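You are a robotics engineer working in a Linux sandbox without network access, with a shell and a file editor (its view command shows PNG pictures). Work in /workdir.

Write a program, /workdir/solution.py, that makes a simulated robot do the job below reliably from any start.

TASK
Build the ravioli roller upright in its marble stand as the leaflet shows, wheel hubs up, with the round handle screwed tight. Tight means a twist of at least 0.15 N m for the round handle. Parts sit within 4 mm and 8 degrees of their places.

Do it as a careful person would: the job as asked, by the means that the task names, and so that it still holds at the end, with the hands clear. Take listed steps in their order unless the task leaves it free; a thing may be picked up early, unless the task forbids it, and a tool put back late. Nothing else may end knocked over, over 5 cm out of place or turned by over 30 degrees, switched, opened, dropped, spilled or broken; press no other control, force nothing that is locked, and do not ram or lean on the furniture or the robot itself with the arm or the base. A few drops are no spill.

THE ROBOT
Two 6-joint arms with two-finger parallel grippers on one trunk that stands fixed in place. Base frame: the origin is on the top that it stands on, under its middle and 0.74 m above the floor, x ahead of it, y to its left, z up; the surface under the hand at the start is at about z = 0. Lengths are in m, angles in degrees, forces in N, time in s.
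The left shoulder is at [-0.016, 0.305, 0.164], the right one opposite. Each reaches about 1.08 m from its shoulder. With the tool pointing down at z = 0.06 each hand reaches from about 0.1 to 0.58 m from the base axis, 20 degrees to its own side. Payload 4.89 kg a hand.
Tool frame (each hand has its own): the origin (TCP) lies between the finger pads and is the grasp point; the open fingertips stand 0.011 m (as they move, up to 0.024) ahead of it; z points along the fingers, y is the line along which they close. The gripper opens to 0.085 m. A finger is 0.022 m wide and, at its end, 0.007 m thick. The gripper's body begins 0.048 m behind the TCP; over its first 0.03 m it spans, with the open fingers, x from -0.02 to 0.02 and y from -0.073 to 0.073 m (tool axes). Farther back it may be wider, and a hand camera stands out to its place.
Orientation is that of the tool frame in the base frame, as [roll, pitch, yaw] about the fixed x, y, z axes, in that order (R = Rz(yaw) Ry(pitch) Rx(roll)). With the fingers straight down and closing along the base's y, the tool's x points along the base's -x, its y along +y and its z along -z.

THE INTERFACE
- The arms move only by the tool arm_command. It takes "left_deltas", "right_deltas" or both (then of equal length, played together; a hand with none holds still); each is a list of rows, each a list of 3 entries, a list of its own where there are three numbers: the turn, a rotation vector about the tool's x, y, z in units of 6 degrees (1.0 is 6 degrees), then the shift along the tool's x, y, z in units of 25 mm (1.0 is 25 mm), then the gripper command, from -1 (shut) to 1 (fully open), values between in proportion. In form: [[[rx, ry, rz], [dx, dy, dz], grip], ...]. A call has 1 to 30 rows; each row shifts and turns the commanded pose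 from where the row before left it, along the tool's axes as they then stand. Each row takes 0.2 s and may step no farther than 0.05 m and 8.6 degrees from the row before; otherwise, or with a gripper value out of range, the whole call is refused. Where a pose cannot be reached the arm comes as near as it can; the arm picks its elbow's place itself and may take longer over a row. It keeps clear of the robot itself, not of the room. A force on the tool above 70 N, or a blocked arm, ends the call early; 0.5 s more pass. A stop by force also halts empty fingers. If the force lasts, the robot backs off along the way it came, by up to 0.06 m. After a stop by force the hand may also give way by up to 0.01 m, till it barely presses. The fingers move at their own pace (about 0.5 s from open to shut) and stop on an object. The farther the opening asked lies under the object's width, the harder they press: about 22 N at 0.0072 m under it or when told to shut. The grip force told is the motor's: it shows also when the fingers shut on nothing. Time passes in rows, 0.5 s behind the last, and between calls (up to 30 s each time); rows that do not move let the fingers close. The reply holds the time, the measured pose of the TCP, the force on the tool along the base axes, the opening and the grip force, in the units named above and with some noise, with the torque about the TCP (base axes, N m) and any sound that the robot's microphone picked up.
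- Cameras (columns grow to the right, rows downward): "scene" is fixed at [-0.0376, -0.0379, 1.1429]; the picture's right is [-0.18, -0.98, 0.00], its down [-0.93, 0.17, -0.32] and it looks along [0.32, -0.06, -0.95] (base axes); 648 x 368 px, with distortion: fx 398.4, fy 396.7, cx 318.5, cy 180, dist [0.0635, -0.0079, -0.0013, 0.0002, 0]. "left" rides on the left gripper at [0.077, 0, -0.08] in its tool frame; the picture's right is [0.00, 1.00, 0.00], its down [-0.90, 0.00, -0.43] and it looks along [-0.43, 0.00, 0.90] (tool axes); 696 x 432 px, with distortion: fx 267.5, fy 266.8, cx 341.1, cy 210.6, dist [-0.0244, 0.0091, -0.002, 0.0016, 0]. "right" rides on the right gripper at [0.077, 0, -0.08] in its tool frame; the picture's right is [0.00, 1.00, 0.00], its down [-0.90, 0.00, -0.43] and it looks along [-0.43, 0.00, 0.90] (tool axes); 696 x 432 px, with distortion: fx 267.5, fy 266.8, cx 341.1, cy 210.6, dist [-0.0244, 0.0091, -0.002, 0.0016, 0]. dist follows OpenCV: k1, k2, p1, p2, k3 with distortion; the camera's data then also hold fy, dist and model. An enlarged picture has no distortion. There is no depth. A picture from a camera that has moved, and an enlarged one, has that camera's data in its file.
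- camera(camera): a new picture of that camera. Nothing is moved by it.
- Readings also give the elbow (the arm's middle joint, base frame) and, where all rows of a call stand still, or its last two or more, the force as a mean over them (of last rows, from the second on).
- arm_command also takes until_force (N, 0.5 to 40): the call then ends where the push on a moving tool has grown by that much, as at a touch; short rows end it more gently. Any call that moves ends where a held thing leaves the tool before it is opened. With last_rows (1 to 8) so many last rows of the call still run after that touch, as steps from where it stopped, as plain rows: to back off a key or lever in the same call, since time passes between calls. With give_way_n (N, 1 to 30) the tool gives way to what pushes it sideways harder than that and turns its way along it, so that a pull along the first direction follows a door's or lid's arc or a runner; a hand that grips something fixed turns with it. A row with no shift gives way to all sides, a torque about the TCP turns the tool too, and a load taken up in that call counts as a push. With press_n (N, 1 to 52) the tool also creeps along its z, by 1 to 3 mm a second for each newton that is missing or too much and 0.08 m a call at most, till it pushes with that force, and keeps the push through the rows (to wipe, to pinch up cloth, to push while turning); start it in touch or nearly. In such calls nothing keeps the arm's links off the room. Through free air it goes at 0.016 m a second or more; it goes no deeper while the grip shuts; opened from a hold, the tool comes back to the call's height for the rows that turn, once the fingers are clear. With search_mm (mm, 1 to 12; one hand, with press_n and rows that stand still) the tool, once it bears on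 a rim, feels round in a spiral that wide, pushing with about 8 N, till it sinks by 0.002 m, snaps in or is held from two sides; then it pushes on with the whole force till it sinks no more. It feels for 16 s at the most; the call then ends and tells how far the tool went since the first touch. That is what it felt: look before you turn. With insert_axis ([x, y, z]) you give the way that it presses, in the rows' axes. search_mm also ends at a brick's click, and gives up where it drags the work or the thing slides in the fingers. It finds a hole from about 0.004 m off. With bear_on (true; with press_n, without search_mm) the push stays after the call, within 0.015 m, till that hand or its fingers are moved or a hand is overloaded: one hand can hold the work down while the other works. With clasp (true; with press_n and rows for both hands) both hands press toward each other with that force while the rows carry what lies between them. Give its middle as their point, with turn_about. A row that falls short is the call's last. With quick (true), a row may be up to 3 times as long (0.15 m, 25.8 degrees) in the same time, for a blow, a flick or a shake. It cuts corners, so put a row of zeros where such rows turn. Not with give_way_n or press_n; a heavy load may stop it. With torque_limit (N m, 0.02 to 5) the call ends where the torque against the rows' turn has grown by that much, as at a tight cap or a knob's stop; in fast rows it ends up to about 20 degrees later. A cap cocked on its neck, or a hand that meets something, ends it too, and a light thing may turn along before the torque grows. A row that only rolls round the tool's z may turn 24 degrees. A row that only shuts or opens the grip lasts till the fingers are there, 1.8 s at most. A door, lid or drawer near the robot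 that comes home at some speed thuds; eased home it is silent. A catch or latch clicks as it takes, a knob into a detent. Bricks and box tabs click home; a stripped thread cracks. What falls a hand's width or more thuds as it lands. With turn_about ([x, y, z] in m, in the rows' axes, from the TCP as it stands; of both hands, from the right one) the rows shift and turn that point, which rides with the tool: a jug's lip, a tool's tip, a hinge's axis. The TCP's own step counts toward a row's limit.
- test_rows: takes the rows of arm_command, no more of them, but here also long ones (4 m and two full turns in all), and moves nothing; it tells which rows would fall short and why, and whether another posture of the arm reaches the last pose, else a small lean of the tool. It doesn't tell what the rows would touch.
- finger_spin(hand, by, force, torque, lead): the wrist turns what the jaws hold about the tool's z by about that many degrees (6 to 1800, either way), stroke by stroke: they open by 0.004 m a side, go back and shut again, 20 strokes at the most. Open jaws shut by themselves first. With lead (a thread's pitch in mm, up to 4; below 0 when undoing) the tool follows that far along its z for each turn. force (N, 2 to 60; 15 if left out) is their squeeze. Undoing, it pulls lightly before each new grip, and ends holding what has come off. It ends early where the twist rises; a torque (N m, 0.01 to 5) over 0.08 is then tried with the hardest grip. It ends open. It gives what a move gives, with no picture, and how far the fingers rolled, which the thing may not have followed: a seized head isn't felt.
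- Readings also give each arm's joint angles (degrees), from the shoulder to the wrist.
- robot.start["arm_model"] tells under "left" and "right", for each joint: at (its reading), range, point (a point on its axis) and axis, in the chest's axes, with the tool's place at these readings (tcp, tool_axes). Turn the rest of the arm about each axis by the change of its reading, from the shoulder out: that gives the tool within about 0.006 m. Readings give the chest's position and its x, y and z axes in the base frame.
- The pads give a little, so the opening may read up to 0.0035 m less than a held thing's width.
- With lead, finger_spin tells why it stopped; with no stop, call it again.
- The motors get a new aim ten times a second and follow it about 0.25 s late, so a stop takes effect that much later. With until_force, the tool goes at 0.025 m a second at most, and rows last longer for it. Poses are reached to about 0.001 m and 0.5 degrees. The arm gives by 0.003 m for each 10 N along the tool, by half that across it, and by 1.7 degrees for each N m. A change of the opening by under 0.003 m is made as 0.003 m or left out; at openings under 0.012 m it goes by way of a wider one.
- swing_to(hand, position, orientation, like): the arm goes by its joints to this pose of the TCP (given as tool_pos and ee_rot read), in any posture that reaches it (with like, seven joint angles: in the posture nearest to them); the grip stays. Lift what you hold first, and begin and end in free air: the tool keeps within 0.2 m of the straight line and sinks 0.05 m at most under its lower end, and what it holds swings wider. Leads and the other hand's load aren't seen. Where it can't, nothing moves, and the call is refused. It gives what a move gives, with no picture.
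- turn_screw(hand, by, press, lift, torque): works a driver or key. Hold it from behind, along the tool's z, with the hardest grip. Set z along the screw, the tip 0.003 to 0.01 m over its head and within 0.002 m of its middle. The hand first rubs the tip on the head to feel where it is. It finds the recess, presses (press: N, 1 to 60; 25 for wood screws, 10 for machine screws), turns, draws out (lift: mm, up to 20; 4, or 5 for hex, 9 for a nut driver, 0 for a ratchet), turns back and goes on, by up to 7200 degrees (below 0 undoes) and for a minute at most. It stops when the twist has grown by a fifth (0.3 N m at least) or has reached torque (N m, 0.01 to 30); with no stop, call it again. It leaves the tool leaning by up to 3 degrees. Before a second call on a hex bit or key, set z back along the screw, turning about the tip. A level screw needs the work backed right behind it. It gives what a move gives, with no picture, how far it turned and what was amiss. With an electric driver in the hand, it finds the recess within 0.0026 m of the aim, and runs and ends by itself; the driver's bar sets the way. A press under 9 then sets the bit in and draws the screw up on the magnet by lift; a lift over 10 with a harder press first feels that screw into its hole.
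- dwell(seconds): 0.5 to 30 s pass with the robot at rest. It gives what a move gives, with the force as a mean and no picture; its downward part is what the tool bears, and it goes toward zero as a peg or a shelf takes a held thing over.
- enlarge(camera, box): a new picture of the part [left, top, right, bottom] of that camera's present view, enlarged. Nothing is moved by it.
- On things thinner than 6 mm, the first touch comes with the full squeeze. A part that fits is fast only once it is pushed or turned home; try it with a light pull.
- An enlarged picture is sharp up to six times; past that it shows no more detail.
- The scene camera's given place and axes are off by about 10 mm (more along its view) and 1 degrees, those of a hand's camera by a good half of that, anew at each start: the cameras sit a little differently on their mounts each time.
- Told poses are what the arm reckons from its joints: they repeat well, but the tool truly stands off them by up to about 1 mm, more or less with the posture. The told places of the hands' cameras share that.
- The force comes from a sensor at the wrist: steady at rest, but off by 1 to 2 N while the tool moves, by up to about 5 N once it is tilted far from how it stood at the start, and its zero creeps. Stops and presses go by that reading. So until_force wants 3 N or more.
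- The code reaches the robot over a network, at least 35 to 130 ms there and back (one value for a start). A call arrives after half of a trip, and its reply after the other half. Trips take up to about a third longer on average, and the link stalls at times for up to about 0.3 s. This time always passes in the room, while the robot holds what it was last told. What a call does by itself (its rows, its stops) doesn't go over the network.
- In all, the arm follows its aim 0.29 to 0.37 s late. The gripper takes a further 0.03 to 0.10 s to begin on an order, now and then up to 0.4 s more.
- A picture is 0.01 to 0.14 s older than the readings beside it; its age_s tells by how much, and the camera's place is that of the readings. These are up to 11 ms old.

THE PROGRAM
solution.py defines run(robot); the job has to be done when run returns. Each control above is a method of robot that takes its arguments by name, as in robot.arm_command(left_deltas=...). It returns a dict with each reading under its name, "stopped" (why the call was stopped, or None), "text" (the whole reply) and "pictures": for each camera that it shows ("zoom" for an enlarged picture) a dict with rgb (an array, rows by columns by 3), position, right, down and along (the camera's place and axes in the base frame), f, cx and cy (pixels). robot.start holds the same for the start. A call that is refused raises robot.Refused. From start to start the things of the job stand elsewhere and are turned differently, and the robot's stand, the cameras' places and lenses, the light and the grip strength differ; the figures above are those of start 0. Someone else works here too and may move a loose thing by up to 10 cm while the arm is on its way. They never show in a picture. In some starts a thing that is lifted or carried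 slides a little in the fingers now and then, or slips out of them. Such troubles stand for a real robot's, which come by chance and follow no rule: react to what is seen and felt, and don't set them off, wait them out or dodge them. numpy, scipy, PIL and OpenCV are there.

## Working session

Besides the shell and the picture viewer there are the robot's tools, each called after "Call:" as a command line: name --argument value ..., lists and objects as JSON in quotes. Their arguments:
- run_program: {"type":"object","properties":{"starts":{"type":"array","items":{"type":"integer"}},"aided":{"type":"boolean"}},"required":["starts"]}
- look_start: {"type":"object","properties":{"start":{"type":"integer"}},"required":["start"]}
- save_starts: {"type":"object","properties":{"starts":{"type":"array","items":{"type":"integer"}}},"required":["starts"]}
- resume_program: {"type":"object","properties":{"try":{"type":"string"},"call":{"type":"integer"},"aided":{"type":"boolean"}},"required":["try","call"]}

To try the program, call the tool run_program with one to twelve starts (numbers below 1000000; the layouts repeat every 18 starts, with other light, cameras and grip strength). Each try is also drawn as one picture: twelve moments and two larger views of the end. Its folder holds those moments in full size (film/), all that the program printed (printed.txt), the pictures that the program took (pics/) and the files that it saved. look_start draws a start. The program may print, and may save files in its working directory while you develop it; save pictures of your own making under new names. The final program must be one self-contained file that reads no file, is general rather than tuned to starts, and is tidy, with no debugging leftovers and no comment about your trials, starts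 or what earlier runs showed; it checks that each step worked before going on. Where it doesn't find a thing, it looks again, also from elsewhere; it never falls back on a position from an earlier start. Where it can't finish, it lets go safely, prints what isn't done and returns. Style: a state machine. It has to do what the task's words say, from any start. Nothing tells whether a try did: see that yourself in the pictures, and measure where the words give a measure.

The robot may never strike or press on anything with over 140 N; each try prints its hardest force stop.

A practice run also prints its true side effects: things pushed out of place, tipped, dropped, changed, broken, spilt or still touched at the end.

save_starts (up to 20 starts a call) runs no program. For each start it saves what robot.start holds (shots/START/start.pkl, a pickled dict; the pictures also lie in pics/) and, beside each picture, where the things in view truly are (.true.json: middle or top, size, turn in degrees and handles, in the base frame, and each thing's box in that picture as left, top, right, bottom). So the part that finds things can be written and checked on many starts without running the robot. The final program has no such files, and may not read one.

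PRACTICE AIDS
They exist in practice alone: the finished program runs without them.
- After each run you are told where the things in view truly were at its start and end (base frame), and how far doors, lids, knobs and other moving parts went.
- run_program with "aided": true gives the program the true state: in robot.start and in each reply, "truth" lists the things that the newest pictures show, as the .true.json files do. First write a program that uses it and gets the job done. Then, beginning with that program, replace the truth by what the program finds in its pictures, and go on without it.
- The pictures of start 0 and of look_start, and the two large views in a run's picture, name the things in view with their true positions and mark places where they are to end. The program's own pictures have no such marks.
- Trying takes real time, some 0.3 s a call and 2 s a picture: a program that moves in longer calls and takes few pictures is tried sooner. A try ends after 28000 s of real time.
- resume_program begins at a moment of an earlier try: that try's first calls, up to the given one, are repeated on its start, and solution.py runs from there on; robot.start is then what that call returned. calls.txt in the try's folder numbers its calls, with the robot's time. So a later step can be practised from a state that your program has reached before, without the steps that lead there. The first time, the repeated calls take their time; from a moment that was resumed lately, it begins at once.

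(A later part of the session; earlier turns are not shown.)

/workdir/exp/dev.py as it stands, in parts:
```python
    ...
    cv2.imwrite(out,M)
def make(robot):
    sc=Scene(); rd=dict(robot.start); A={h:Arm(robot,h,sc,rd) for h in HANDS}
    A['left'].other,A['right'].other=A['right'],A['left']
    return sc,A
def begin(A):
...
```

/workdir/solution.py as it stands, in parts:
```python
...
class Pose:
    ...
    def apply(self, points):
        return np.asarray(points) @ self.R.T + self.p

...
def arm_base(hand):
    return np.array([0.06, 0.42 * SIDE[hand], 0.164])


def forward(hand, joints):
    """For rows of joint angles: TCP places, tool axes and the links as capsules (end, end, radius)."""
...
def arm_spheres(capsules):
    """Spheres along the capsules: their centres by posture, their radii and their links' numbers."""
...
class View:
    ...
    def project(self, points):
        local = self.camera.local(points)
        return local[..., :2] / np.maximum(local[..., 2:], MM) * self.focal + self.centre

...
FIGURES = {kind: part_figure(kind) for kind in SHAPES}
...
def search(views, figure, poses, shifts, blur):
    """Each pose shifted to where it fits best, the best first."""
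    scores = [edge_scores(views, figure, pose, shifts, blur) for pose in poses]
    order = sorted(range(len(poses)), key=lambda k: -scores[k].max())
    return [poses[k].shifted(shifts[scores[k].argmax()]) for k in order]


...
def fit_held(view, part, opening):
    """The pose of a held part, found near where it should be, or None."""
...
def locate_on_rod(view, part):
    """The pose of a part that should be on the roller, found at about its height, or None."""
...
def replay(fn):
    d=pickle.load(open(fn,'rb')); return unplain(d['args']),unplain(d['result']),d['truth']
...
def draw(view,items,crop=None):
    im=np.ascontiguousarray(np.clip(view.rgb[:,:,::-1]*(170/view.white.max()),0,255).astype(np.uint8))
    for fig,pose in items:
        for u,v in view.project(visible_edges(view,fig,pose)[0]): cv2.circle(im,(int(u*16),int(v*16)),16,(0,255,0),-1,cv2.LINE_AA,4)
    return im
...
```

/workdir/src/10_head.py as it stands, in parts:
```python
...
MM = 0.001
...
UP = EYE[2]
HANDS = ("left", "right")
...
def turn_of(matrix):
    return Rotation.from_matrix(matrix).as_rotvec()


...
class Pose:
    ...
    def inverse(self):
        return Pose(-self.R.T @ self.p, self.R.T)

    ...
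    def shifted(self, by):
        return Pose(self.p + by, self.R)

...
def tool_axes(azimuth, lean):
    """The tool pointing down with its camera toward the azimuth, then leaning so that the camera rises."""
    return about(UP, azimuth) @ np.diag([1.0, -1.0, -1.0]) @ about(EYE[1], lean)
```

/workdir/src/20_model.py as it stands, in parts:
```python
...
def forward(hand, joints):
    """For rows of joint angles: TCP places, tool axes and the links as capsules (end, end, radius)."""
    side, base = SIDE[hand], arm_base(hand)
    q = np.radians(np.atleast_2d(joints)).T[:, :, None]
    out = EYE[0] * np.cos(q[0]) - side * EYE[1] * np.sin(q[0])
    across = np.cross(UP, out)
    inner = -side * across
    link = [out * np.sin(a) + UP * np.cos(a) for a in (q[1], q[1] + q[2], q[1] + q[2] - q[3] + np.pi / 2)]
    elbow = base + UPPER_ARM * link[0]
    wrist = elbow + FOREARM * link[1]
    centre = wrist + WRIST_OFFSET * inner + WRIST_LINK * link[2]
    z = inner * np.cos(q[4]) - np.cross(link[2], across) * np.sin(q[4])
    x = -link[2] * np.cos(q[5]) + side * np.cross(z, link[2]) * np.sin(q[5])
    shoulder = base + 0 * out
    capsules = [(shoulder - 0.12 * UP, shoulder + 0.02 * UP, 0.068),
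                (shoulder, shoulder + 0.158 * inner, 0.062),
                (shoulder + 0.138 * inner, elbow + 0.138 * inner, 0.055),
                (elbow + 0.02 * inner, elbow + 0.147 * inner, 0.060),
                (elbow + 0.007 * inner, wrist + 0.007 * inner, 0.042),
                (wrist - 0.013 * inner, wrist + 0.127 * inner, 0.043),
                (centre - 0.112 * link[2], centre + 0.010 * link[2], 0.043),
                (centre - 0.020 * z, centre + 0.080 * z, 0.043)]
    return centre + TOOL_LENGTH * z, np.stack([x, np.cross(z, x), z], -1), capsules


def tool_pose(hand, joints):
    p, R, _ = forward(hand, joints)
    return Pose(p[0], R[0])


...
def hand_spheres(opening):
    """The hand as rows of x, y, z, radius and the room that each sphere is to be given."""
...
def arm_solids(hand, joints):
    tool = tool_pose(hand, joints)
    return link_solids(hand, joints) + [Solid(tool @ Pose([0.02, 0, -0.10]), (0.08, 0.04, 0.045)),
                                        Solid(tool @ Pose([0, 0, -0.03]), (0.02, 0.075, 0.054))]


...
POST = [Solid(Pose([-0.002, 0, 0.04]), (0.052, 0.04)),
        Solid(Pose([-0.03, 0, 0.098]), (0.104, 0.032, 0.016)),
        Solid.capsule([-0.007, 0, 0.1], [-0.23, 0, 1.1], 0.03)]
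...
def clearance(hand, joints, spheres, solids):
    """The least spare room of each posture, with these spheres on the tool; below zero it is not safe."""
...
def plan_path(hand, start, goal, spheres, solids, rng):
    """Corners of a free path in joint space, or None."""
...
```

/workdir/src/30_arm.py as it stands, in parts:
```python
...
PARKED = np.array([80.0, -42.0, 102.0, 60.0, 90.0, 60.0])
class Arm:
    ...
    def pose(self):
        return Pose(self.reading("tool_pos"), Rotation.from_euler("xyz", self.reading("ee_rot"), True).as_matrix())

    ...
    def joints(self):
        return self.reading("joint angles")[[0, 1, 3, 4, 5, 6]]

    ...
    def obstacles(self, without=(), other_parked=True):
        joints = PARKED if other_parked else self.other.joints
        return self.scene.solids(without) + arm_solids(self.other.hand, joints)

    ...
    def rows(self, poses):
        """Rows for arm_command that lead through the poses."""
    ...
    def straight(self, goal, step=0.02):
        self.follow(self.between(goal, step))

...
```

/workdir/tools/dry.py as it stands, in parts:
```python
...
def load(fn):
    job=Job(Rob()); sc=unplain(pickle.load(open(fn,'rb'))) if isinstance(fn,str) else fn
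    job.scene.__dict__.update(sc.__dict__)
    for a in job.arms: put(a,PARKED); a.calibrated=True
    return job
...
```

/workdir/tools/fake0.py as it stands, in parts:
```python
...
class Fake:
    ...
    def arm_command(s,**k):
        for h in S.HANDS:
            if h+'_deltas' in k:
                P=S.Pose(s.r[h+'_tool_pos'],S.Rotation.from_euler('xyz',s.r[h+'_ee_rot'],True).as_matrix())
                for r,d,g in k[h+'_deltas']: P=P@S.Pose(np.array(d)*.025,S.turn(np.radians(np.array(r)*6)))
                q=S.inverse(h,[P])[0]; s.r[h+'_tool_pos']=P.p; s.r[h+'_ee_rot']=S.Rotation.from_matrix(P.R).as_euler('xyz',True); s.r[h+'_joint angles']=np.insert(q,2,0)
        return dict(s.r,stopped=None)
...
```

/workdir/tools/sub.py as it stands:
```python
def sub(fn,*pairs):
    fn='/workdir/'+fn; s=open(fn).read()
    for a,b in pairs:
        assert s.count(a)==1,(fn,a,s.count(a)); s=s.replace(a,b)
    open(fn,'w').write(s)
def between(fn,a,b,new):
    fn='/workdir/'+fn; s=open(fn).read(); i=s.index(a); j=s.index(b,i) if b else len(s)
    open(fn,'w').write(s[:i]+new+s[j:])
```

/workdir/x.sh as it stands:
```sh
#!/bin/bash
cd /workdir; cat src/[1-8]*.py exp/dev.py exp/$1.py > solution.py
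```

```bash
cd /workdir; for s in 7 11; do echo "--- $s"; grep -B4 -A2 "passed its limit" runs/018_start$s/calls.log | cut -c1-175; tail -32 runs/018_start$s/log.txt | grep -v clutter | cut -c1-130 | grep -A30 "== thread\|== tighten" | tail -17; done
```

```text
--- 7
679.9 left finger_spin 0 p [252.6, -7.7, 319.1] F [-0.2, -0.5, 0.5] T [0.05, -0.02, 0.0] open 38.4 grip 0.0  
725.6 left finger_spin 0 p [253.0, -7.9, 317.2] F [-0.2, -0.3, 0.2] T [0.04, -0.03, -0.01] open 38.4 grip 0.1 the twist at the wrist rose to the torque asked for 
726.6 left arm_command 1 p [253.0, -7.9, 317.2] F [-0.1, -0.4, 0.3] T [0.05, -0.02, 0.0] open 38.4 grip 0.0  
728.1 left arm_command 4 p [252.6, -7.7, 377.3] F [-0.3, -0.2, 0.0] T [0.03, -0.03, 0.0] open 38.4 grip 0.0  
731.2 left arm_command 15 p [286.0, 31.4, 337.1] F [-0.2, -1.0, 1.9] T [0.05, -0.3, -0.22] open 41.6 grip 0.0 stopped in row 13 (left hand): the force on the tool passed its l
732.1 left arm_command 1 p [285.7, 31.1, 339.1] F [0.1, -0.8, 2.3] T [0.04, -0.3, -0.21] open 38.4 grip 0.2  
735.1 left arm_command 11 p [-45.0, 244.6, 434.0] F [0.0, -0.6, 0.4] T [0.09, -0.01, 0.0] open 38.4 grip 0.1  
== thread t=604 rec=49 built=10
    held moved [0.6, -0.2, -1.0] turn [0.2, -0.3, 0.0] handle err [-0.8, 0.6, 1.5] tilt 0/0
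    locate_tip [0.1, 0.7, 0.0]
    feel z 323.2 left [0.4, -0.2, 5.6] F [-0.0, -0.0, 2.0] open 25.6 stopped in row 5 (left hand): 
== tighten t=614 rec=51 built=10
    spin 1050.0 None z 319.1
    spin 388.0 the twist at the wrist rose to the torque asked for z 317.2
== check_seat t=728 rec=51 built=10
   !! Setback the left arm did not get where it was sent (stopped in row 13 (left hand): the force on the tool passed its limit at
== recover t=731 rec=51 built=10
== survey t=732 rec=51 built=10
   cpu 10
== check_seat t=801 rec=57 built=10
    locate_on_rod [-0.8, 0.8, 1.6]
== finish t=807 rec=58 built=11
== recover t=807 rec=58 built=11
end t=812
--- 11
799.4 left finger_spin 0 p [194.5, 50.0, 318.7] F [0.7, 0.2, -0.2] T [-0.05, 0.09, 0.0] open 38.9 grip 0.1  
845.2 left finger_spin 0 p [194.8, 49.1, 317.9] F [0.3, 0.2, -0.5] T [-0.03, 0.04, 0.01] open 38.9 grip 0.1 the twist at the wrist rose to the torque asked for 
846.1 left arm_command 1 p [194.8, 49.1, 317.9] F [0.4, 0.4, -0.5] T [-0.07, 0.06, 0.02] open 38.9 grip 0.1  
847.9 left arm_command 5 p [194.5, 49.7, 378.0] F [0.5, 0.1, -0.4] T [-0.03, 0.06, 0.01] open 38.9 grip 0.0  
850.5 left arm_command 15 p [222.7, 85.5, 337.1] F [-0.9, -0.1, -0.7] T [0.0, -0.08, 0.07] open 43.5 grip 0.2 stopped in row 11 (left hand): the force on the tool passed its l
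851.7 left arm_command 1 p [222.2, 85.1, 337.7] F [-1.3, 0.1, -0.3] T [-0.02, -0.14, 0.07] open 38.0 grip 0.1  
854.2 left arm_command 9 p [-44.9, 244.4, 434.7] F [0.5, 0.1, 0.1] T [-0.04, 0.06, 0.02] open 38.0 grip 0.1  
== thread t=724 rec=55 built=10
    held moved [1.6, 0.1, -1.4] turn [0.1, -0.1, 0.0] handle err [-0.4, 0.9, 1.0] tilt 0/0
    locate_tip [0.2, 0.1, 0.0]
    feel z 322.8 left [0.3, 0.1, 5.5] F [0.0, 1.0, 1.0] open 25.5 stopped in row 5 (left hand): 
== tighten t=735 rec=57 built=10
    spin 1050.0 None z 318.7
    spin 387.0 the twist at the wrist rose to the torque asked for z 317.9
== check_seat t=848 rec=57 built=10
   !! Setback the left arm did not get where it was sent (stopped in row 11 (left hand): the force on the tool passed its limit at
== recover t=850 rec=57 built=10
== survey t=852 rec=57 built=10
   cpu 10
== check_seat t=900 rec=62 built=10
    locate_on_rod [0.7, 0.3, 2.2]
== finish t=910 rec=63 built=11
== recover t=910 rec=63 built=11
end t=919
```

```bash
cd /workdir && grep -A70 "== choose.*built=10" runs/018_start5/log.txt | grep -v "clutter\|^== recover\|^== thread" | cut -c1-120 | tail -48; grep -B3 -A3 "!!" runs/018_start11/log.txt | cut -c1-130 | head -30
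```

```text
== approach t=588 rec=48 built=10
    right handle err [0.2, 0.7, 0.0] tilt 0/0 [335.0, -159.0, 47.0] lean 0 cost 0.5 spot None
== grasp t=592 rec=49 built=10
    feel z 76.1 left [-0.2, -0.4, 0.5] F [-1.0, 1.0, 0.0] open 38.4 
    held moved [0.6, 0.0, -1.8] turn [-0.1, -0.5, -0.0] handle err [-0.9, -0.3, 1.7] tilt 0/0
    locate_tip [0.2, 0.7, 0.0]
    feel z 322.8 left [-0.3, 0.2, 6.0] F [-1.0, 1.0, 0.0] open 25.6 stopped in row 5 (right hand):
   !! Setback the round handle did not go in
    held moved [0.2, 0.0, -0.2] turn [-0.0, -0.2, -0.0] handle err [-1.3, -0.4, 2.0] tilt 1/0
    locate_tip [-0.1, -0.4, 0.0]
    feel z 323.0 left [0.3, -0.4, 6.4] F [-2.0, 1.0, -0.0] open 25.6 stopped in row 5 (right hand):
   !! Setback the round handle did not go in
    held moved [-0.2, 0.0, 0.2] turn [-0.0, -0.4, -0.0] handle err [-1.2, -0.1, 2.2] tilt 0/1
    locate_tip [-0.8, -0.2, 0.0]
    feel z 327.4 left [0.0, 0.6, 10.7] F [-1.0, 1.0, 0.0] open 25.6 stopped in row 4 (right hand):
   !! Setback the round handle did not go in
    held moved [-0.1, -0.0, 0.1] turn [0.1, 0.0, -0.0] handle err [-1.1, 0.2, 1.8] tilt 0/0
    locate_tip [-0.5, -0.5, 0.0]
    feel z 322.9 left [0.2, 0.4, 6.1] F [-0.0, 0.0, -0.0] open 25.6 stopped in row 5 (right hand):
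   !! Setback the round handle did not go in
    held moved [0.0, 0.1, -0.1] turn [-0.1, -0.5, -0.0] handle err [-0.7, -0.8, 2.4] tilt 0/0
    locate_tip [-0.6, 0.7, 0.0]
    feel z 323.1 left [0.5, -0.2, 6.4] F [-2.0, 0.0, 0.0] open 25.6 stopped in row 5 (right hand):
   !! Setback the round handle did not go in
    held moved [-0.3, -0.0, 0.3] turn [-0.1, 0.0, -0.0] handle err [-0.8, 0.4, 1.2] tilt 0/1
    locate_tip [0.5, -0.5, 0.0]
    feel z 327.2 left [-0.2, 0.0, 10.2] F [-1.0, 0.0, 0.0] open 25.6 stopped in row 4 (right hand):
   !! Setback the round handle did not go in
    held moved [0.2, -0.0, -0.2] turn [0.1, -0.3, -0.0] handle err [-1.4, 0.1, 1.3] tilt 0/1
    locate_tip [0.5, -0.4, 0.0]
    feel z 323.0 left [-0.4, -0.0, 6.3] F [-1.0, 1.0, -0.0] open 25.6 stopped in row 5 (right hand):
   !! Setback the round handle did not go in
    held moved [-0.3, 0.0, 0.3] turn [-0.0, -0.1, -0.0] handle err [-1.1, 0.1, 0.9] tilt 0/0
    locate_tip [-0.2, -0.1, 0.0]
    feel z 323.0 left [-0.5, -0.2, 5.9] F [-1.0, 0.0, 0.0] open 25.6 stopped in row 5 (right hand):
== tighten t=697 rec=65 built=10
    spin 990.0 None z 320.6
    spin 440.0 the twist at the wrist rose to the torque asked for z 319.8
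== check_seat t=813 rec=65 built=10
   !! Setback the right arm did not get where it was sent (None)
== survey t=818 rec=65 built=10
   !! Setback the right arm did not get where it was sent (None)
== survey t=823 rec=65 built=10
   cpu 32
== check_seat t=911 rec=88 built=10
    locate_on_rod [0.1, -0.8, 1.4]
== finish t=923 rec=89 built=11
end t=928
    right short err [-0.1, -0.1, -0.0] tilt 0/0 [62.0, 75.0, 8.0] lean 53 cost 0.8 spot None
== grasp t=313 rec=29 built=4
    feel z 36.8 left [-0.1, -0.6, 11.0] F [0.0, -1.0, 1.0] open 36.8 
   !! Setback the fingers did not close on the short spacer
== recover t=323 rec=29 built=4
== choose t=324 rec=29 built=4
    right short [424.0, -77.0, 12.0] lean 53 cost 0.8 spot None
--
== approach t=552 rec=45 built=9
    right wheel err [-0.1, -0.2, 1.9] tilt 24/25 [101.0, 310.0, 19.0] lean 53 cost 1.3 spot None
== grasp t=565 rec=46 built=9
   !! Setback the right arm did not get where it was sent (None)
== recover t=568 rec=46 built=9
== choose t=569 rec=46 built=9
    left wheel [101.0, 310.0, 19.0] lean 53 cost 2.0 spot None
== approach t=569 rec=46 built=9
    left wheel err [0.0, -0.0, 1.2] tilt 25/25 [101.0, 310.0, 18.0] lean 53 cost 2.1 spot None
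== grasp t=581 rec=47 built=9
   !! Setback the left arm did not get where it was sent (None)
== recover t=585 rec=47 built=9
== choose t=586 rec=47 built=9
    left wheel [101.0, 310.0, 18.0] lean 53 cost 2.1 spot None
== approach t=586 rec=47 built=9
   !! Setback the left arm did not get where it was sent (None)
== recover t=588 rec=47 built=9
== choose t=589 rec=47 built=9
    left wheel [101.0, 310.0, 18.0] lean 53 cost 2.3 spot None
--
    spin 1050.0 None z 318.7
    spin 387.0 the twist at the wrist rose to the torque asked for z 317.9
```

```bash
cd /workdir && awk '$1>312 && $1<324 || $1>564 && $1<600' runs/018_start11/calls.log | cut -c1-110; awk '$2>312 && $2<322 || $2>563 && $2<569' runs/018_start11/calls.txt | tr '\n' ';'; grep -A12 "== choose t=589" runs/018_start11/log.txt | cut -c1-120; grep "short err" runs/018_start11/log.txt
```

```text
312.9 right arm_command 1 p [55.1, 87.0, 85.8] F [1.5, -0.8, 0.4] T [0.11, 0.2, -0.13] open 36.8 grip 0.0  
315.5 right arm_command 1 p [54.6, 85.1, 85.9] F [0.7, -0.7, 0.3] T [0.1, 0.11, -0.05] open 36.8 grip 0.1  
316.8 right arm_command 3 p [56.0, 86.3, 55.4] F [1.4, -1.2, 0.4] T [0.16, 0.16, -0.08] open 36.8 grip 0.2  
317.8 right arm_command 1 p [54.5, 87.0, 55.2] F [0.9, -1.0, 1.2] T [0.22, 0.16, -0.05] open 36.8 grip 0.1  
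318.7 right arm_command 1 p [56.2, 86.5, 56.2] F [1.5, -1.4, 0.7] T [0.18, 0.2, -0.1] open 36.8 grip 0.0  
320.7 right arm_command 8 p [55.2, 85.7, 36.8] F [0.3, -1.1, 0.9] T [0.16, 0.12, 0.02] open 36.8 grip 0.1  
321.7 right arm_command 1 p [55.2, 85.8, 36.9] F [0.3, -0.9, 0.8] T [0.15, 0.11, 0.01] open 36.8 grip 0.0  
323.1 right arm_command 3 p [54.8, 86.1, 86.3] F [0.8, -1.2, 0.8] T [0.19, 0.15, -0.04] open 36.8 grip 0.1  
564.7 right arm_command 1 p [104.7, 310.3, 103.5] F [0.3, 0.2, -0.2] T [0.01, 0.02, 0.03] open 32.5 grip 0.0  
566.9 right arm_command 1 p [104.4, 308.0, 103.2] F [-0.2, 0.1, 0.1] T [0.03, -0.04, 0.01] open 32.5 grip 0.2 
567.8 right arm_command 2 p [104.4, 307.7, 101.3] F [0.0, 0.5, -0.6] T [-0.04, 0.02, 0.05] open 32.5 grip 0.0 
568.8 right arm_command 1 p [104.4, 307.7, 101.4] F [-0.1, 0.4, -0.6] T [-0.02, 0.0, 0.04] open 32.5 grip 0.0 
570.1 left arm_command 1 p [-44.0, 244.5, 433.8] F [0.6, 0.1, -0.1] T [-0.03, 0.08, 0.02] open 32.5 grip 0.0  
573.7 right arm_command 14 p [74.8, -165.0, 399.1] F [0.7, -1.0, 1.1] T [0.19, 0.16, 0.01] open 32.5 grip 0.0 
575.2 right arm_command 4 p [-44.0, -243.9, 433.8] F [0.8, 0.0, 1.3] T [0.03, 0.12, 0.02] open 32.5 grip 0.1  
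579.0 left arm_command 15 p [86.1, 297.8, 240.1] F [2.0, 3.0, 1.1] T [-0.28, 0.28, -0.02] open 32.5 grip 0.1  
580.5 left arm_command 4 p [86.1, 297.8, 96.1] F [2.2, 3.3, 1.7] T [-0.35, 0.33, -0.03] open 32.5 grip 0.1  
581.4 left arm_command 1 p [86.0, 297.8, 96.3] F [2.3, 3.4, 1.8] T [-0.36, 0.35, -0.04] open 32.5 grip 0.0  
583.7 left arm_command 1 p [85.8, 298.6, 95.4] F [2.0, 3.0, 1.6] T [-0.31, 0.32, -0.02] open 32.5 grip 0.1  
584.8 left arm_command 3 p [85.7, 298.6, 87.7] F [1.7, 3.0, 1.8] T [-0.33, 0.32, -0.06] open 32.5 grip 0.0  
585.7 left arm_command 1 p [85.7, 298.6, 87.8] F [1.8, 3.0, 1.4] T [-0.3, 0.3, -0.06] open 32.5 grip 0.1  
586.8 left arm_command 1 p [85.7, 298.6, 87.8] F [1.7, 3.0, 1.5] T [-0.3, 0.29, -0.06] open 32.5 grip 0.0  
587.8 left arm_command 9 p [86.9, 299.8, 88.0] F [2.2, 2.9, 1.3] T [-0.31, 0.31, 0.03] open 32.5 grip 0.0  
588.7 left arm_command 1 p [86.8, 299.8, 88.0] F [2.1, 2.8, 1.3] T [-0.3, 0.3, 0.03] open 32.5 grip 0.1  
589.8 left arm_command 1 p [86.8, 299.8, 88.0] F [2.1, 3.0, 1.2] T [-0.3, 0.29, 0.0] open 32.5 grip 0.1  
591.3 left arm_command 4 p [91.4, 296.7, 98.6] F [1.5, 3.0, 0.7] T [-0.31, 0.22, 0.09] open 32.5 grip 0.2  
592.3 left arm_command 1 p [91.5, 296.7, 98.5] F [1.6, 3.2, 0.7] T [-0.32, 0.23, 0.09] open 32.5 grip 0.0  
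594.7 left arm_command 1 p [91.5, 296.9, 97.3] F [1.3, 3.4, 1.0] T [-0.38, 0.18, 0.05] open 32.5 grip 0.1  
595.8 left arm_command 2 p [92.3, 296.6, 67.3] F [1.4, 3.6, 1.6] T [-0.46, 0.23, 0.07] open 32.5 grip 0.0  
596.7 left arm_command 1 p [92.2, 296.6, 67.5] F [1.5, 3.2, 1.7] T [-0.46, 0.23, 0.1] open 32.5 grip 0.1  
597.6 left arm_command 1 p [92.6, 296.7, 68.6] F [1.4, 3.1, 1.4] T [-0.4, 0.2, 0.11] open 32.5 grip 0.0  
599.9 left arm_command 8 p [91.7, 295.9, 36.9] F [1.5, 3.6, 1.8] T [-0.46, 0.24, 0.09] open 32.5 grip 0.1  
205 312.9 s arm_command;206 313.0 s enlarge;207 314.5 s enlarge;208 315.5 s arm_command;209 316.8 s arm_command;210 317.8 s arm_command;211 318.7 s arm_command;212 320.7 s arm_command;213 321.7 s arm_command;376 563.8 s arm_command;377 564.7 s arm_command;378 564.8 s enlarge;379 566.0 s enlarge;380 566.9 s arm_command;381 567.8 s arm_command;382 568.8 s arm_command;== choose t=589 rec=47 built=9
    left wheel [101.0, 310.0, 18.0] lean 53 cost 2.3 spot None
== approach t=589 rec=47 built=9
    left wheel err [0.2, -0.1, 1.0] tilt 25/25 [101.0, 310.0, 18.0] lean 53 cost 2.3 spot None
== grasp t=592 rec=48 built=9
    feel z 36.9 left [-0.3, -0.6, -0.7] F [2.0, 4.0, 2.0] open 32.5 
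== thread t=606 rec=48 built=9
    held moved [-1.7, 0.1, -0.6] turn [0.1, -26.4, 0.1] wheel err [0.4, -0.6, 0.8] tilt 27/27
    locate_tip [0.1, -0.1, 0.0]
    feel z 277.2 left [-0.5, -0.1, 0.7] F [2.0, 4.0, 1.0] open 18.3 
    feel z 261.4 left [0.7, 0.6, 4.9] F [2.0, 4.0, 2.0] open 18.3 stopped in row 3 (left hand): 
== choose t=623 rec=50 built=10
    left handle [72.0, -183.0, 13.0] lean -90 cost 0.9 spot [298.0, 240.0, 25.0]
    [424.0, -77.0, 12.0] short err [-0.8, -0.3, 0.5] tilt 90/90
    [61.0, 75.0, 8.0] short err [-0.9, -0.0, -0.0] tilt 0/0
    right short err [-0.1, -0.1, -0.0] tilt 0/0 [62.0, 75.0, 8.0] lean 53 cost 0.8 spot None
    right short err [-1.4, 0.4, 0.5] tilt 90/90 [424.0, -77.0, 12.0] lean 53 cost 0.8 spot None
    held moved [-1.5, -0.1, 1.7] turn [0.4, 0.1, 0.3] short err [0.2, -0.1, 0.8] tilt 0/180
    right short err [-0.4, -0.2, -0.0] tilt 0/0 [62.0, 75.0, 8.0] lean 53 cost 0.6 spot None
    held moved [0.4, -0.1, -0.2] turn [-0.2, -0.1, -0.2] short err [-0.8, -0.8, 0.2] tilt 0/0
```

```bash
cd /workdir && cat > exp/e11.py <<'EOF'

def run(robot):
    sc,A=make(robot)
    for h,a in A.items(): print(h,a.joints.tolist(),fmt(a.pose.p))
    a=A['right']
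    for d in (0.003,0.012):
        r=robot.test_rows(right_deltas=a.rows([a.pose.shifted(-UP*d)])); print({k:v for k,v in r.items() if k!='pictures'})
    r=robot.arm_command(right_deltas=a.rows([a.pose.shifted(-UP*.01)])); print(r['text'][:300], '...', r['text'][-300:])
def fmt(v,k=1): return np.round(np.asarray(v,float)/MM,k).tolist()
EOF
./x.sh e11
```

```text
(no output)
```

Call:
resume_program --try "018_start11" --call 212

```text
start 11: the program crashed; ended at 321 s after 0 calls; force stops 0; side effects: none; picture: runs/019_start11/film.png
truly, at the start (base frame, m): marble stand middle [0.195, 0.05, 0.032], turned -90.0 degrees; axle middle [0.35, -0.07, 0.023], turned 83.0 degrees; fluted wheel middle [0.01, 0.187, 0.007], turned 152.0 degrees; long spacer middle [0.084, -0.044, 0.015], turned -116.0 degrees; short spacer middle [0.062, 0.075, 0.008], turned 49.0 degrees; fluted wheel middle [0.231, 0.218, 0.019], turned -56.0 degrees; short spacer middle [0.425, -0.077, 0.012], turned -85.0 degrees; fluted wheel middle [0.23, 0.304, 0.019], turned -39.0 degrees; long spacer middle [0.191, -0.157, 0.027], turned 126.0 degrees; fluted wheel middle [0.327, 0.099, 0.019], turned -100.0 degrees; round handle middle [0.074, -0.183, 0.013], turned -170.0 degrees; ravioli roller leaflet middle [0.53, 0.3, 0.133], turned -90.0 degrees; green t-shirt middle [0.533, -0.091, 0.032], its own corners (two of the hem, then the upper outer ends) [[0.454, -0.095, 0.001], [0.526, -0.087, 0.001], [0.582, -0.189, 0.001], [0.478, -0.014, 0.001]], the middle of its top edge [0.617, -0.113, 0.005], 21% lying open; ravioli roller board middle [0.255, 0.05, 0.012], turned -90.0 degrees
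truly, at the end (base frame, m): marble stand middle [0.195, 0.05, 0.032], turned -90.0 degrees; axle middle [0.195, 0.05, 0.144], turned -180.0 degrees; long spacer middle [0.084, -0.044, 0.015], turned -116.0 degrees; fluted wheel middle [0.101, 0.31, 0.017], turned -24.0 degrees; short spacer middle [0.062, 0.075, 0.008], turned 49.0 degrees; fluted wheel middle [0.194, 0.05, 0.146], turned -35.0 degrees; short spacer middle [0.425, -0.077, 0.012], turned -85.0 degrees; fluted wheel middle [0.194, 0.05, 0.103], turned -10.0 degrees; fluted wheel middle [0.327, 0.099, 0.019], turned -100.0 degrees; ravioli roller board middle [0.255, 0.05, 0.012], turned -90.0 degrees
Traceback (most recent call last):
  File "solution.py", line 1881, in run
    sc,A=make(robot)
         ~~~~^^^^^^^
  File "solution.py", line 1873, in make
    sc=Scene(); rd=dict(robot.start); A={h:Arm(robot,h,sc,rd) for h in HANDS}
                                           ~~~^^^^^^^^^^^^^^^
  File "solution.py", line 739, in __init__
    self.lens = robot.start["pictures"][hand]
                ~~~~~~~~~~~~~~~~~~~~~~~^^^^^^
KeyError: 'left'
```

```bash
cd /workdir && python3 - <<'EOF'
import sys; sys.path.insert(0,'tools')
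from sub import *
sub('exp/dev.py',("def make(robot):\n","def make(robot):\n    for h in HANDS:\n        if h not in robot.start['pictures']: robot.start['pictures'][h]=robot.camera(camera=h)['pictures'][h]\n"))
EOF
cat > exp/e11.py <<'EOF'

def run(robot):
    sc,A=make(robot)
    for h,a in A.items(): print(h,a.joints.tolist(),fmt(a.pose.p))
    a=A['right']
    for d in (0.003,0.012):
        r=robot.test_rows(right_deltas=a.rows([a.pose.shifted(-UP*d)])); print({k:v for k,v in r.items() if k!='pictures'})
    # probe the keep-out round the post and the other base
    rng=np.random.default_rng(0); out=[]; here=a.pose
    up=here.shifted(UP*.25+[.1,0,0]); a.straight(here.shifted(UP*.06)); a.straight(up)
    sp=hand_spheres(.037)
    while len(out)<260:
        c=[(0,0),(.06,.42),(.06,-.42)][len(out)%3]; ang=rng.uniform(-1.9,1.9)
        p=np.array([c[0],c[1],0])+rng.uniform(.07,.2)*np.array([np.cos(ang),np.sin(ang),0])+UP*rng.uniform(.03,.06)
        P=Pose(p,tool_axes(rng.uniform(0,360),rng.choice([53,53,20,0,-30])))
        way=[P.shifted(UP*.06*t) for t in (1,0)]; q=inverse('right',way)
        if np.isnan(q).any(): continue
        room=clearance('right',q,sp,a.obstacles()[:1]+POST+arm_solids('left',PARKED)).min()
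        near=clearance('right',q,sp,POST+arm_solids('left',PARKED)).min()
        if room<0 or near>.029: continue
        path=plan_path('right',a.joints,q[0],sp,POST+arm_solids('left',PARKED)+sc.floors,rng)
        if path is None or len(path)>4: continue
        n=24//(len(path)-1); poses=[tool_pose('right',x+(y-x)*t) for x,y in zip(path,path[1:]) for t in np.linspace(0,1,n+1)[1:]]+[P]
        rows=[];at=a.pose
        for g in poses:
            st=at.inverse()@g; rows.append([(np.degrees(turn_of(st.R))/6).tolist(),(st.p/.025).tolist(),-.13]); at=g
        try: t=robot.test_rows(right_deltas=rows)['text']
        except robot.Refused as e: t='REF '+str(e)
        out.append((q[1],len(rows),t))
    pickle.dump(out,open('probe.pkl','wb'))
def fmt(v,k=1): return np.round(np.asarray(v,float)/MM,k).tolist()
EOF
./x.sh e11
```

```text
(no output)
```

Call:
resume_program --try "018_start11" --call 212

```text
start 11: the program ran to its end; ended at 366 s after 266 calls; force stops 0; side effects: none; picture: runs/020_start11/film.png
truly, at the start (base frame, m): marble stand middle [0.195, 0.05, 0.032], turned -90.0 degrees; axle middle [0.35, -0.07, 0.023], turned 83.0 degrees; fluted wheel middle [0.01, 0.187, 0.007], turned 152.0 degrees; long spacer middle [0.084, -0.044, 0.015], turned -116.0 degrees; short spacer middle [0.062, 0.075, 0.008], turned 49.0 degrees; fluted wheel middle [0.231, 0.218, 0.019], turned -56.0 degrees; short spacer middle [0.425, -0.077, 0.012], turned -85.0 degrees; fluted wheel middle [0.23, 0.304, 0.019], turned -39.0 degrees; long spacer middle [0.191, -0.157, 0.027], turned 126.0 degrees; fluted wheel middle [0.327, 0.099, 0.019], turned -100.0 degrees; round handle middle [0.074, -0.183, 0.013], turned -170.0 degrees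; ravioli roller leaflet middle [0.53, 0.3, 0.133], turned -90.0 degrees; green t-shirt middle [0.533, -0.091, 0.032], its own corners (two of the hem, then the upper outer ends) [[0.454, -0.095, 0.001], [0.526, -0.087, 0.001], [0.582, -0.189, 0.001], [0.478, -0.014, 0.001]], the middle of its top edge [0.617, -0.113, 0.005], 21% lying open; ravioli roller board middle [0.255, 0.05, 0.012], turned -90.0 degrees
truly, at the end (base frame, m): marble stand middle [0.195, 0.05, 0.032], turned -90.0 degrees; axle middle [0.195, 0.05, 0.144], turned -180.0 degrees; fluted wheel middle [0.01, 0.187, 0.007], turned 152.0 degrees; long spacer middle [0.084, -0.044, 0.015], turned -116.0 degrees; fluted wheel middle [0.101, 0.31, 0.017], turned -24.0 degrees; short spacer middle [0.062, 0.075, 0.008], turned 49.0 degrees; fluted wheel middle [0.194, 0.05, 0.146], turned -35.0 degrees; short spacer middle [0.425, -0.077, 0.012], turned -85.0 degrees; fluted wheel middle [0.194, 0.05, 0.103], turned -10.0 degrees; fluted wheel middle [0.327, 0.099, 0.019], turned -100.0 degrees; round handle middle [0.074, -0.183, 0.013], turned -170.0 degrees; ravioli roller board middle [0.255, 0.05, 0.012], turned -90.0 degrees
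left [78.6, -42.4, 101.8, 59.4, 89.7, 58.4] [-43.2, 245.5, 435.5]
right [87.3, 41.4, 83.9, 77.1, 115.8, -21.2] [55.3, 85.7, 36.7]
{'stopped': None, 'text': 'right hand would fall short: row 1 (row 1: the arm would meet the other arm; short by 0.003 m and 0.0 degrees; no clear posture reaches the last pose from here; it does with the tool turned by [5.0, -8.0, 12.0] degrees about the base axes)', 'right hand would fall short': 'row 1 (row 1: the arm would meet the other arm; short by 0.003 m and 0.0 degrees; no clear posture reaches the last pose from here; it does with the tool turned by [5.0, -8.0, 12.0] degrees about the base axes)'}
{'stopped': None, 'text': 'right hand would fall short: row 1 (row 1: the arm would meet the other arm; short by 0.012 m and 0.0 degrees; no clear posture reaches the last pose from here; it does with the tool turned by [5.0, -8.0, 12.0] degrees about the base axes)', 'right hand would fall short': 'row 1 (row 1: the arm would meet the other arm; short by 0.012 m and 0.0 degrees; no clear posture reaches the last pose from here; it does with the tool turned by [5.0, -8.0, 12.0] degrees about the base axes)'}
```

```bash
cd /workdir && cat > /tmp/t.py <<'EOF'
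import sys,re; sys.path.insert(0,'/workdir')
from solution import *
D=pickle.load(open('runs/020_start11/probe.pkl','rb')); sp=hand_spheres(.037)
L=arm_solids('left',PARKED)
G={'post0':POST[:1],'post1':POST[1:2],'post2':POST[2:],'Lbase':L[:1],'Lsh':L[1:3],'Lrest':L[3:],'self':[]}
rows=[]
for q,n,t in D+[(np.array([87.3,41.4,83.9,77.1,115.8,-21.2]),1,'fall short: row 1 (row 1: the arm would meet the other arm; short by 0.0001 m')]:
    r={k:clearance('right',q,sp,v)[0]/MM for k,v in G.items()}; k=min(r,key=lambda k:r[k]-(k=='self')*.01)
    m=re.search(r'row (\d+): ([^;]*); short by ([\d.]+)',t)
    rows.append((k,r[k],(n-int(m[1]),m[2][:36],float(m[3])) if m else t[:3]))
print(rows[-1])
for k in G:
    R=sorted([r for r in rows if r[0]==k],key=lambda r:r[1])
    print(k,len(R),'ok:',[round(r[1]) for r in R if r[2]=='eve'][:14])
    for r in R:
        if r[2]!='eve': print('    ',round(r[1],1),r[2])
EOF
python3 /tmp/t.py | head -70
```

```text
('post0', np.float64(16.57772775617204), (0, 'the arm would meet the other arm', 0.0001))
post0 11 ok: [7, 9, 9, 10, 10, 15, 16, 28, 29]
     1.3 (0, "the arm would meet the robot's body", 0.023)
     16.6 (0, 'the arm would meet the other arm', 0.0001)
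post1 48 ok: [0, 2, 2, 2, 2, 3, 3, 4, 4, 4, 5, 6, 6, 6]
     6.5 (0, "the arm would meet the robot's body", 0.042)
     7.0 (0, "the arm would meet the robot's body", 0.004)
post2 29 ok: [1, 3, 4, 5, 6, 7, 7, 8, 10, 13, 13, 15, 16, 17]
     11.3 (1, "the arm would meet the robot's body", 0.012)
Lbase 70 ok: [2, 4, 5, 7, 12, 15, 15, 16, 17, 17, 17, 17, 18, 19]
     0.3 (0, 'the arm would meet the other arm', 0.049)
     1.3 (3, 'the arm would meet the other arm', 0.011)
     1.4 (2, 'the arm would meet the other arm', 0.007)
     1.5 (1, 'the arm would meet the other arm', 0.013)
     1.5 (0, 'the arm would meet the other arm', 0.054)
     2.2 (1, 'the arm would meet the other arm', 0.025)
     2.4 (0, 'the arm would meet the other arm', 0.02)
     3.1 (0, "the arm would meet the robot's body", 0.039)
     4.2 (2, 'the arm would meet the other arm', 0.008)
     5.0 (0, "the arm would meet the robot's body", 0.047)
     6.6 (2, 'the arm would meet the other arm', 0.006)
     6.7 (0, "the arm would meet the robot's body", 0.05)
     7.2 (0, 'the arm would meet the other arm', 0.054)
     8.0 (1, "the arm would meet the robot's body", 0.017)
     8.6 (0, "the arm would meet the robot's body", 0.022)
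     9.4 (0, "the arm would meet the robot's body", 0.022)
     9.7 (1, 'the arm would meet the other arm', 0.008)
     9.9 (0, "the arm would meet the robot's body", 0.05)
     10.6 (0, "the arm would meet the robot's body", 0.047)
     10.8 (0, "the arm would meet the robot's body", 0.034)
     10.9 (0, "the arm would meet the robot's body", 0.056)
     11.9 (0, "the arm would meet the robot's body", 0.035)
     12.6 (2, 'the arm would meet the other arm', 0.008)
     13.9 (0, "the arm would meet the robot's body", 0.044)
     14.8 (0, "the arm would meet the robot's body", 0.041)
     15.3 (0, "the arm would meet the robot's body", 0.013)
     15.5 (1, 'the arm would meet the other arm', 0.003)
     15.7 (2, 'the arm would meet the other arm', 0.005)
     18.3 (0, "the arm would meet the robot's body", 0.004)
     18.6 (0, "the arm would meet the robot's body", 0.03)
     18.7 (0, "the arm would meet the robot's body", 0.056)
     18.9 (10, "the arm would meet the robot's body", 0.004)
     19.5 (0, "the arm would meet the robot's body", 0.059)
     20.5 (0, "the arm would meet the robot's body", 0.039)
     22.2 (0, "the arm would meet the robot's body", 0.05)
     23.5 (0, "the arm would meet the robot's body", 0.039)
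     25.9 (0, "the arm would meet the robot's body", 0.024)
     26.7 (0, "the arm would meet the robot's body", 0.009)
     27.5 (0, "the arm would meet the robot's body", 0.014)
     27.7 (0, "the arm would meet the robot's body", 0.039)
     28.8 (0, "the arm would meet the robot's body", 0.034)
Lsh 2 ok: [28]
     19.7 (0, 'the arm would meet the other arm', 0.06)
Lrest 0 ok: []
self 101 ok: [3, 10, 10, 13, 15, 15, 15, 15, 16, 16, 17, 19, 20, 20]
     0.9 (2, "the arm would meet the robot's body", 0.008)
     3.7 (1, "the arm would meet the robot's body", 0.004)
     3.7 (1, "the arm would meet the robot's body", 0.006)
     3.8 (0, "the arm would meet the robot's body", 0.06)
     4.3 (0, "the arm would meet the robot's body", 0.06)
     4.4 (1, "the arm would meet the robot's body", 0.007)
     5.2 (0, "the arm would meet the robot's body", 0.045)
     5.5 (1, "the arm would meet the robot's body", 0.031)
     5.7 (2, "the arm would meet the robot's body", 0.01)
     5.9 (1, "the arm would meet the robot's body", 0.026)
     6.4 (1, "the arm would meet the robot's body", 0.006)
     6.7 (0, "the arm would meet the robot's body", 0.01)
     6.8 (1, "the arm would meet the robot's body", 0.022)
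     7.0 (2, "the arm would meet the robot's body", 0.007)
     7.0 (1, "the arm would meet the robot's body", 0.026)
```

```bash
cd /workdir && cat > /tmp/t.py <<'EOF'
import sys,re; sys.path.insert(0,'/workdir')
import solution as S
from solution import *
D=pickle.load(open('runs/020_start11/probe.pkl','rb')); sp=hand_spheres(.037)
S.ENOUGH_ROOM=.1
def pts(q):
    p,R,caps=forward('right',q[None]); c,r,l=arm_spheres(caps); m=l>=4
    return np.vstack([c[0][m],sp[:,:3]@R[0].T+p[0]]),np.concatenate([r[m],sp[:,3]])
F=[];O=[]
for q,n,t in D:
    m=re.search(r'row (\d+): ([^;]*); short by ([\d.]+)',t)
    if not m: O.append(q)
    elif n==int(m[1]):
        q2=inverse('right',[tool_pose('right',q).shifted(UP*float(m[3]))])[0]; F.append((q2,m[2][23:],float(m[3])))
print(len(O),len(F))
for q,w,s in F:
    P,r=pts(q); tp=tool_pose('right',q).p; b=arm_base('left' if tp[1]>0 else 'right'); d=np.hypot(*(P-b)[:,:2].T)-r; low=P[:,2]-r<.05
    k=np.argmin(np.where(low,d,9)); k2=np.argmin(np.where(P[:,2]-r<.25,d,9))
    if abs(tp[1])>.21: print(w[:8],'%.0f'%(s/MM),'low: d%.0f'%(d[k]/MM),fmt(P[k]-b*[1,1,0],0),'any: d%.0f z%.0f'%(d[k2]/MM,P[k2,2]/MM))
print('ok')
o=[]
for q in O:
    P,r=pts(q); tp=tool_pose('right',q).p; b=arm_base('left' if tp[1]>0 else 'right'); d=np.hypot(*(P-b)[:,:2].T)-r; low=P[:,2]-r<.05
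    k=np.argmin(np.where(low,d,9))
    if abs(tp[1])>.21: o.append((round(d[k]/MM),fmt(P[k]-b*[1,1,0],0)))
print(sorted(o)[:14])
q=np.array([87.3,41.4,83.9,77.1,115.8,-21.2]); print([round(clearance('right',q,sp,[s])[0]/MM) for s in arm_solids('left',PARKED)])
EOF
python3 /tmp/t.py | head -70
```

```text
165 57
robot's  44 low: d551 [70.0, -589.0, 499.0] any: d84 z154
robot's  47 low: d547 [153.0, -569.0, 453.0] any: d78 z81
robot's  47 low: d540 [154.0, -562.0, 446.0] any: d73 z84
robot's  56 low: d521 [123.0, -550.0, 450.0] any: d89 z136
robot's  42 low: d552 [101.0, -585.0, 489.0] any: d101 z82
robot's  31 low: d30 [-41.0, 59.0, 583.0] any: d84 z81
robot's  39 low: d34 [35.0, 68.0, 582.0] any: d84 z83
robot's  59 low: d503 [158.0, -521.0, 397.0] any: d90 z126
robot's  39 low: d505 [174.0, -519.0, 382.0] any: d95 z75
other ar 20 low: d129 [125.0, -32.0, 47.0] any: d72 z152
robot's  22 low: d136 [135.0, -35.0, 51.0] any: d79 z112
robot's  53 low: d97 [-136.0, -26.0, 566.0] any: d93 z126
robot's  50 low: d527 [163.0, -546.0, 424.0] any: d77 z81
other ar 60 low: d555 [-4.0, -597.0, 513.0] any: d96 z169
robot's  23 low: d186 [-196.0, 118.0, 522.0] any: d111 z121
robot's  50 low: d555 [97.0, -589.0, 493.0] any: d73 z78
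robot's  34 low: d198 [104.0, 216.0, 515.0] any: d105 z73
robot's  47 low: d19 [-59.0, 15.0, 585.0] any: d85 z73
robot's  5 low: d144 [152.0, 9.0, 52.0] any: d123 z128
robot's  39 low: d574 [34.0, -616.0, 523.0] any: d73 z195
robot's  35 low: d448 [141.0, -469.0, 317.0] any: d82 z108
robot's  34 low: d125 [123.0, -37.0, 53.0] any: d99 z140
other ar 49 low: d558 [67.0, -596.0, 506.0] any: d70 z170
robot's  61 low: d88 [21.0, 129.0, 569.0] any: d96 z121
robot's  60 low: d55 [-72.0, 65.0, 578.0] any: d74 z86
robot's  39 low: d532 [162.0, -551.0, 430.0] any: d92 z82
other ar 54 low: d482 [99.0, -515.0, 420.0] any: d72 z192
robot's  9 low: d134 [-40.0, -138.0, 57.0] any: d97 z82
robot's  34 low: d585 [71.0, -623.0, 522.0] any: d81 z190
robot's  24 low: d19 [-34.0, -51.0, 585.0] any: d87 z73
robot's  41 low: d64 [-101.0, -34.0, 576.0] any: d98 z107
robot's  35 low: d81 [-56.0, -110.0, 571.0] any: d103 z128
robot's  45 low: d178 [-178.0, -130.0, 527.0] any: d129 z185
robot's  30 low: d542 [161.0, -561.0, 442.0] any: d87 z78
robot's  56 low: d539 [105.0, -572.0, 476.0] any: d81 z190
robot's  13 low: d111 [29.0, -108.0, 25.0] any: d85 z290
robot's  10 low: d145 [136.0, -71.0, 58.0] any: d69 z278
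robot's  41 low: d57 [-98.0, 12.0, 577.0] any: d109 z116
robot's  14 low: d134 [-36.0, -137.0, 34.0] any: d98 z112
robot's  55 low: d36 [-65.0, -42.0, 582.0] any: d80 z80
robot's  60 low: d55 [-11.0, 96.0, 578.0] any: d83 z96
robot's  41 low: d457 [147.0, -477.0, 328.0] any: d80 z65
robot's  41 low: d16 [-57.0, -11.0, 585.0] any: d87 z72
robot's  39 low: d574 [73.0, -611.0, 515.0] any: d88 z75
robot's  60 low: d76 [-44.0, -109.0, 572.0] any: d75 z90
other ar 54 low: d540 [63.0, -578.0, 493.0] any: d77 z149
robot's  46 low: d90 [-111.0, 71.0, 568.0] any: d95 z117
robot's  24 low: d519 [140.0, -543.0, 434.0] any: d96 z131
robot's  4 low: d139 [85.0, -119.0, 58.0] any: d88 z110
robot's  53 low: d219 [7.0, 261.0, 499.0] any: d100 z83
robot's  9 low: d138 [19.0, 145.0, 55.0] any: d53 z285
robot's  50 low: d550 [115.0, -581.0, 481.0] any: d88 z68
robot's  22 low: d142 [44.0, -139.0, 51.0] any: d79 z116
ok
[(87, [86.0, -4.0, 33.0]), (88, [75.0, -45.0, 29.0]), (90, [47.0, -77.0, 49.0]), (96, [71.0, -64.0, 48.0]), (96, [89.0, -35.0, 36.0]), (97, [11.0, 96.0, 42.0]), (97, [70.0, 68.0, 44.0]), (98, [8.0, -97.0, 49.0]), (99, [-3.0, -99.0, 42.0]), (106, [54.0, -91.0, 39.0]), (109, [109.0, 25.0, 50.0]), (110, [101.0, -44.0, 31.0]), (111, [6.0, -111.0, 45.0]), (114, [90.0, -70.0, 37.0])]
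[68, 20, 27, 69, 69, 69, 69, 69, 69, 69]
```

```bash
cd /workdir && cat > /tmp/t.py <<'EOF'
import sys,re; sys.path.insert(0,'/workdir')
import solution as S
from solution import *
D=pickle.load(open('runs/020_start11/probe.pkl','rb')); sp=hand_spheres(.037)
f0=S.forward; Q=[];Y=[]
for q,n,t in D+[(np.array([87.3,41.4,83.9,77.1,115.8,-21.2]),1,'fall short: row 1 (row 1: the arm would meet the other arm; short by 0.0001 m')]:
    m=re.search(r'row (\d+): ([^;]*); short by ([\d.]+)',t)
    if m and n-int(m[1])>2: continue
    Q.append(inverse('right',[tool_pose('right',q).shifted(UP*d) for d in (0,.03,.06)])); Y.append(m[2] if m else '')
Q=np.array(Q); bad=np.array([bool(y) for y in Y]); print(len(Y),bad.sum())
for r0 in (.068,.085,.1,.11):
  for r1 in (.062,.075,.09):
   for r2 in (.055,.07):
    def fw(h,j):
        p,R,c=f0(h,j); c[0]=(*c[0][:2],r0); c[1]=(*c[1][:2],r1); c[2]=(*c[2][:2],r2); return p,R,c
    S.forward=fw
    room=clearance('right',Q.reshape(-1,6),sp,POST+arm_solids('left',PARKED)).reshape(-1,3).min(1)
    print(r0,r1,r2,'missed',(bad&(room>0)).sum(),'missed>10',(bad&(room>.01)).sum(),'lost',(~bad&(room<=0)).sum(),'last %.0f'%(room[-1]/MM))
EOF
python3 /tmp/t.py | head -70
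```

```text
258 93
0.068 0.062 0.055 missed 93 missed>10 46 lost 1 last 17
0.068 0.062 0.07 missed 82 missed>10 36 lost 2 last 12
0.068 0.075 0.055 missed 62 missed>10 24 lost 7 last 7
0.068 0.075 0.07 missed 58 missed>10 20 lost 7 last 7
0.068 0.09 0.055 missed 21 missed>10 4 lost 37 last -8
0.068 0.09 0.07 missed 21 missed>10 4 lost 37 last -8
0.085 0.062 0.055 missed 38 missed>10 7 lost 16 last 17
0.085 0.062 0.07 missed 32 missed>10 6 lost 17 last 12
0.085 0.075 0.055 missed 26 missed>10 4 lost 21 last 7
0.085 0.075 0.07 missed 26 missed>10 4 lost 21 last 7
0.085 0.09 0.055 missed 16 missed>10 2 lost 41 last -8
0.085 0.09 0.07 missed 16 missed>10 2 lost 41 last -8
0.1 0.062 0.055 missed 14 missed>10 1 lost 49 last 17
0.1 0.062 0.07 missed 9 missed>10 1 lost 50 last 12
0.1 0.075 0.055 missed 6 missed>10 0 lost 53 last 7
0.1 0.075 0.07 missed 6 missed>10 0 lost 53 last 7
0.1 0.09 0.055 missed 4 missed>10 0 lost 65 last -8
0.1 0.09 0.07 missed 4 missed>10 0 lost 65 last -8
0.11 0.062 0.055 missed 10 missed>10 1 lost 64 last 17
0.11 0.062 0.07 missed 5 missed>10 1 lost 65 last 12
0.11 0.075 0.055 missed 3 missed>10 0 lost 67 last 7
0.11 0.075 0.07 missed 3 missed>10 0 lost 67 last 7
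0.11 0.09 0.055 missed 2 missed>10 0 lost 73 last -8
0.11 0.09 0.07 missed 2 missed>10 0 lost 73 last -8
```

```bash
cd /workdir && python3 - <<'EOF'
import sys; sys.path.insert(0,'tools')
from sub import *
sub('src/20_model.py',("shoulder + 0.02 * UP, 0.068)","shoulder + 0.02 * UP, 0.085)"),("shoulder + 0.158 * inner, 0.062)","shoulder + 0.158 * inner, 0.075)"))
EOF
./x.sh e10; cat > /tmp/t.py <<'EOF'
import sys,glob; sys.path.insert(0,'/workdir')
from solution import *
D=[]
for s in sorted(glob.glob('runs/01[68]_*')):
    f=sorted(glob.glob(s+'/rec/*fit_held.pkl'))[-1]; D.append(replay(f))
    f2=sorted(glob.glob(s+'/rec/*locate_on_rod.pkl'))[-1]
a,r,T=replay(f2)
def crop(v,pose,k):
    im=draw(v,[(FIGURES['handle'],pose)]); px=v.project(pose.apply(FIGURES['handle'].bulk)); lo=np.maximum(px.min(0)-20,0).astype(int); hi=(px.max(0)+20).astype(int)
    im=im[lo[1]:hi[1],lo[0]:hi[0]]; return cv2.resize(im,None,fx=k/im.shape[0],fy=k/im.shape[0])
ims=[crop(D[1][0][0],D[1][1],700),crop(D[2][0][0],D[2][1],700),crop(a[0],r,700)]
cv2.imwrite('v/a.png',np.hstack(ims))
EOF
python3 /tmp/t.py
```

```text
(no output)
```

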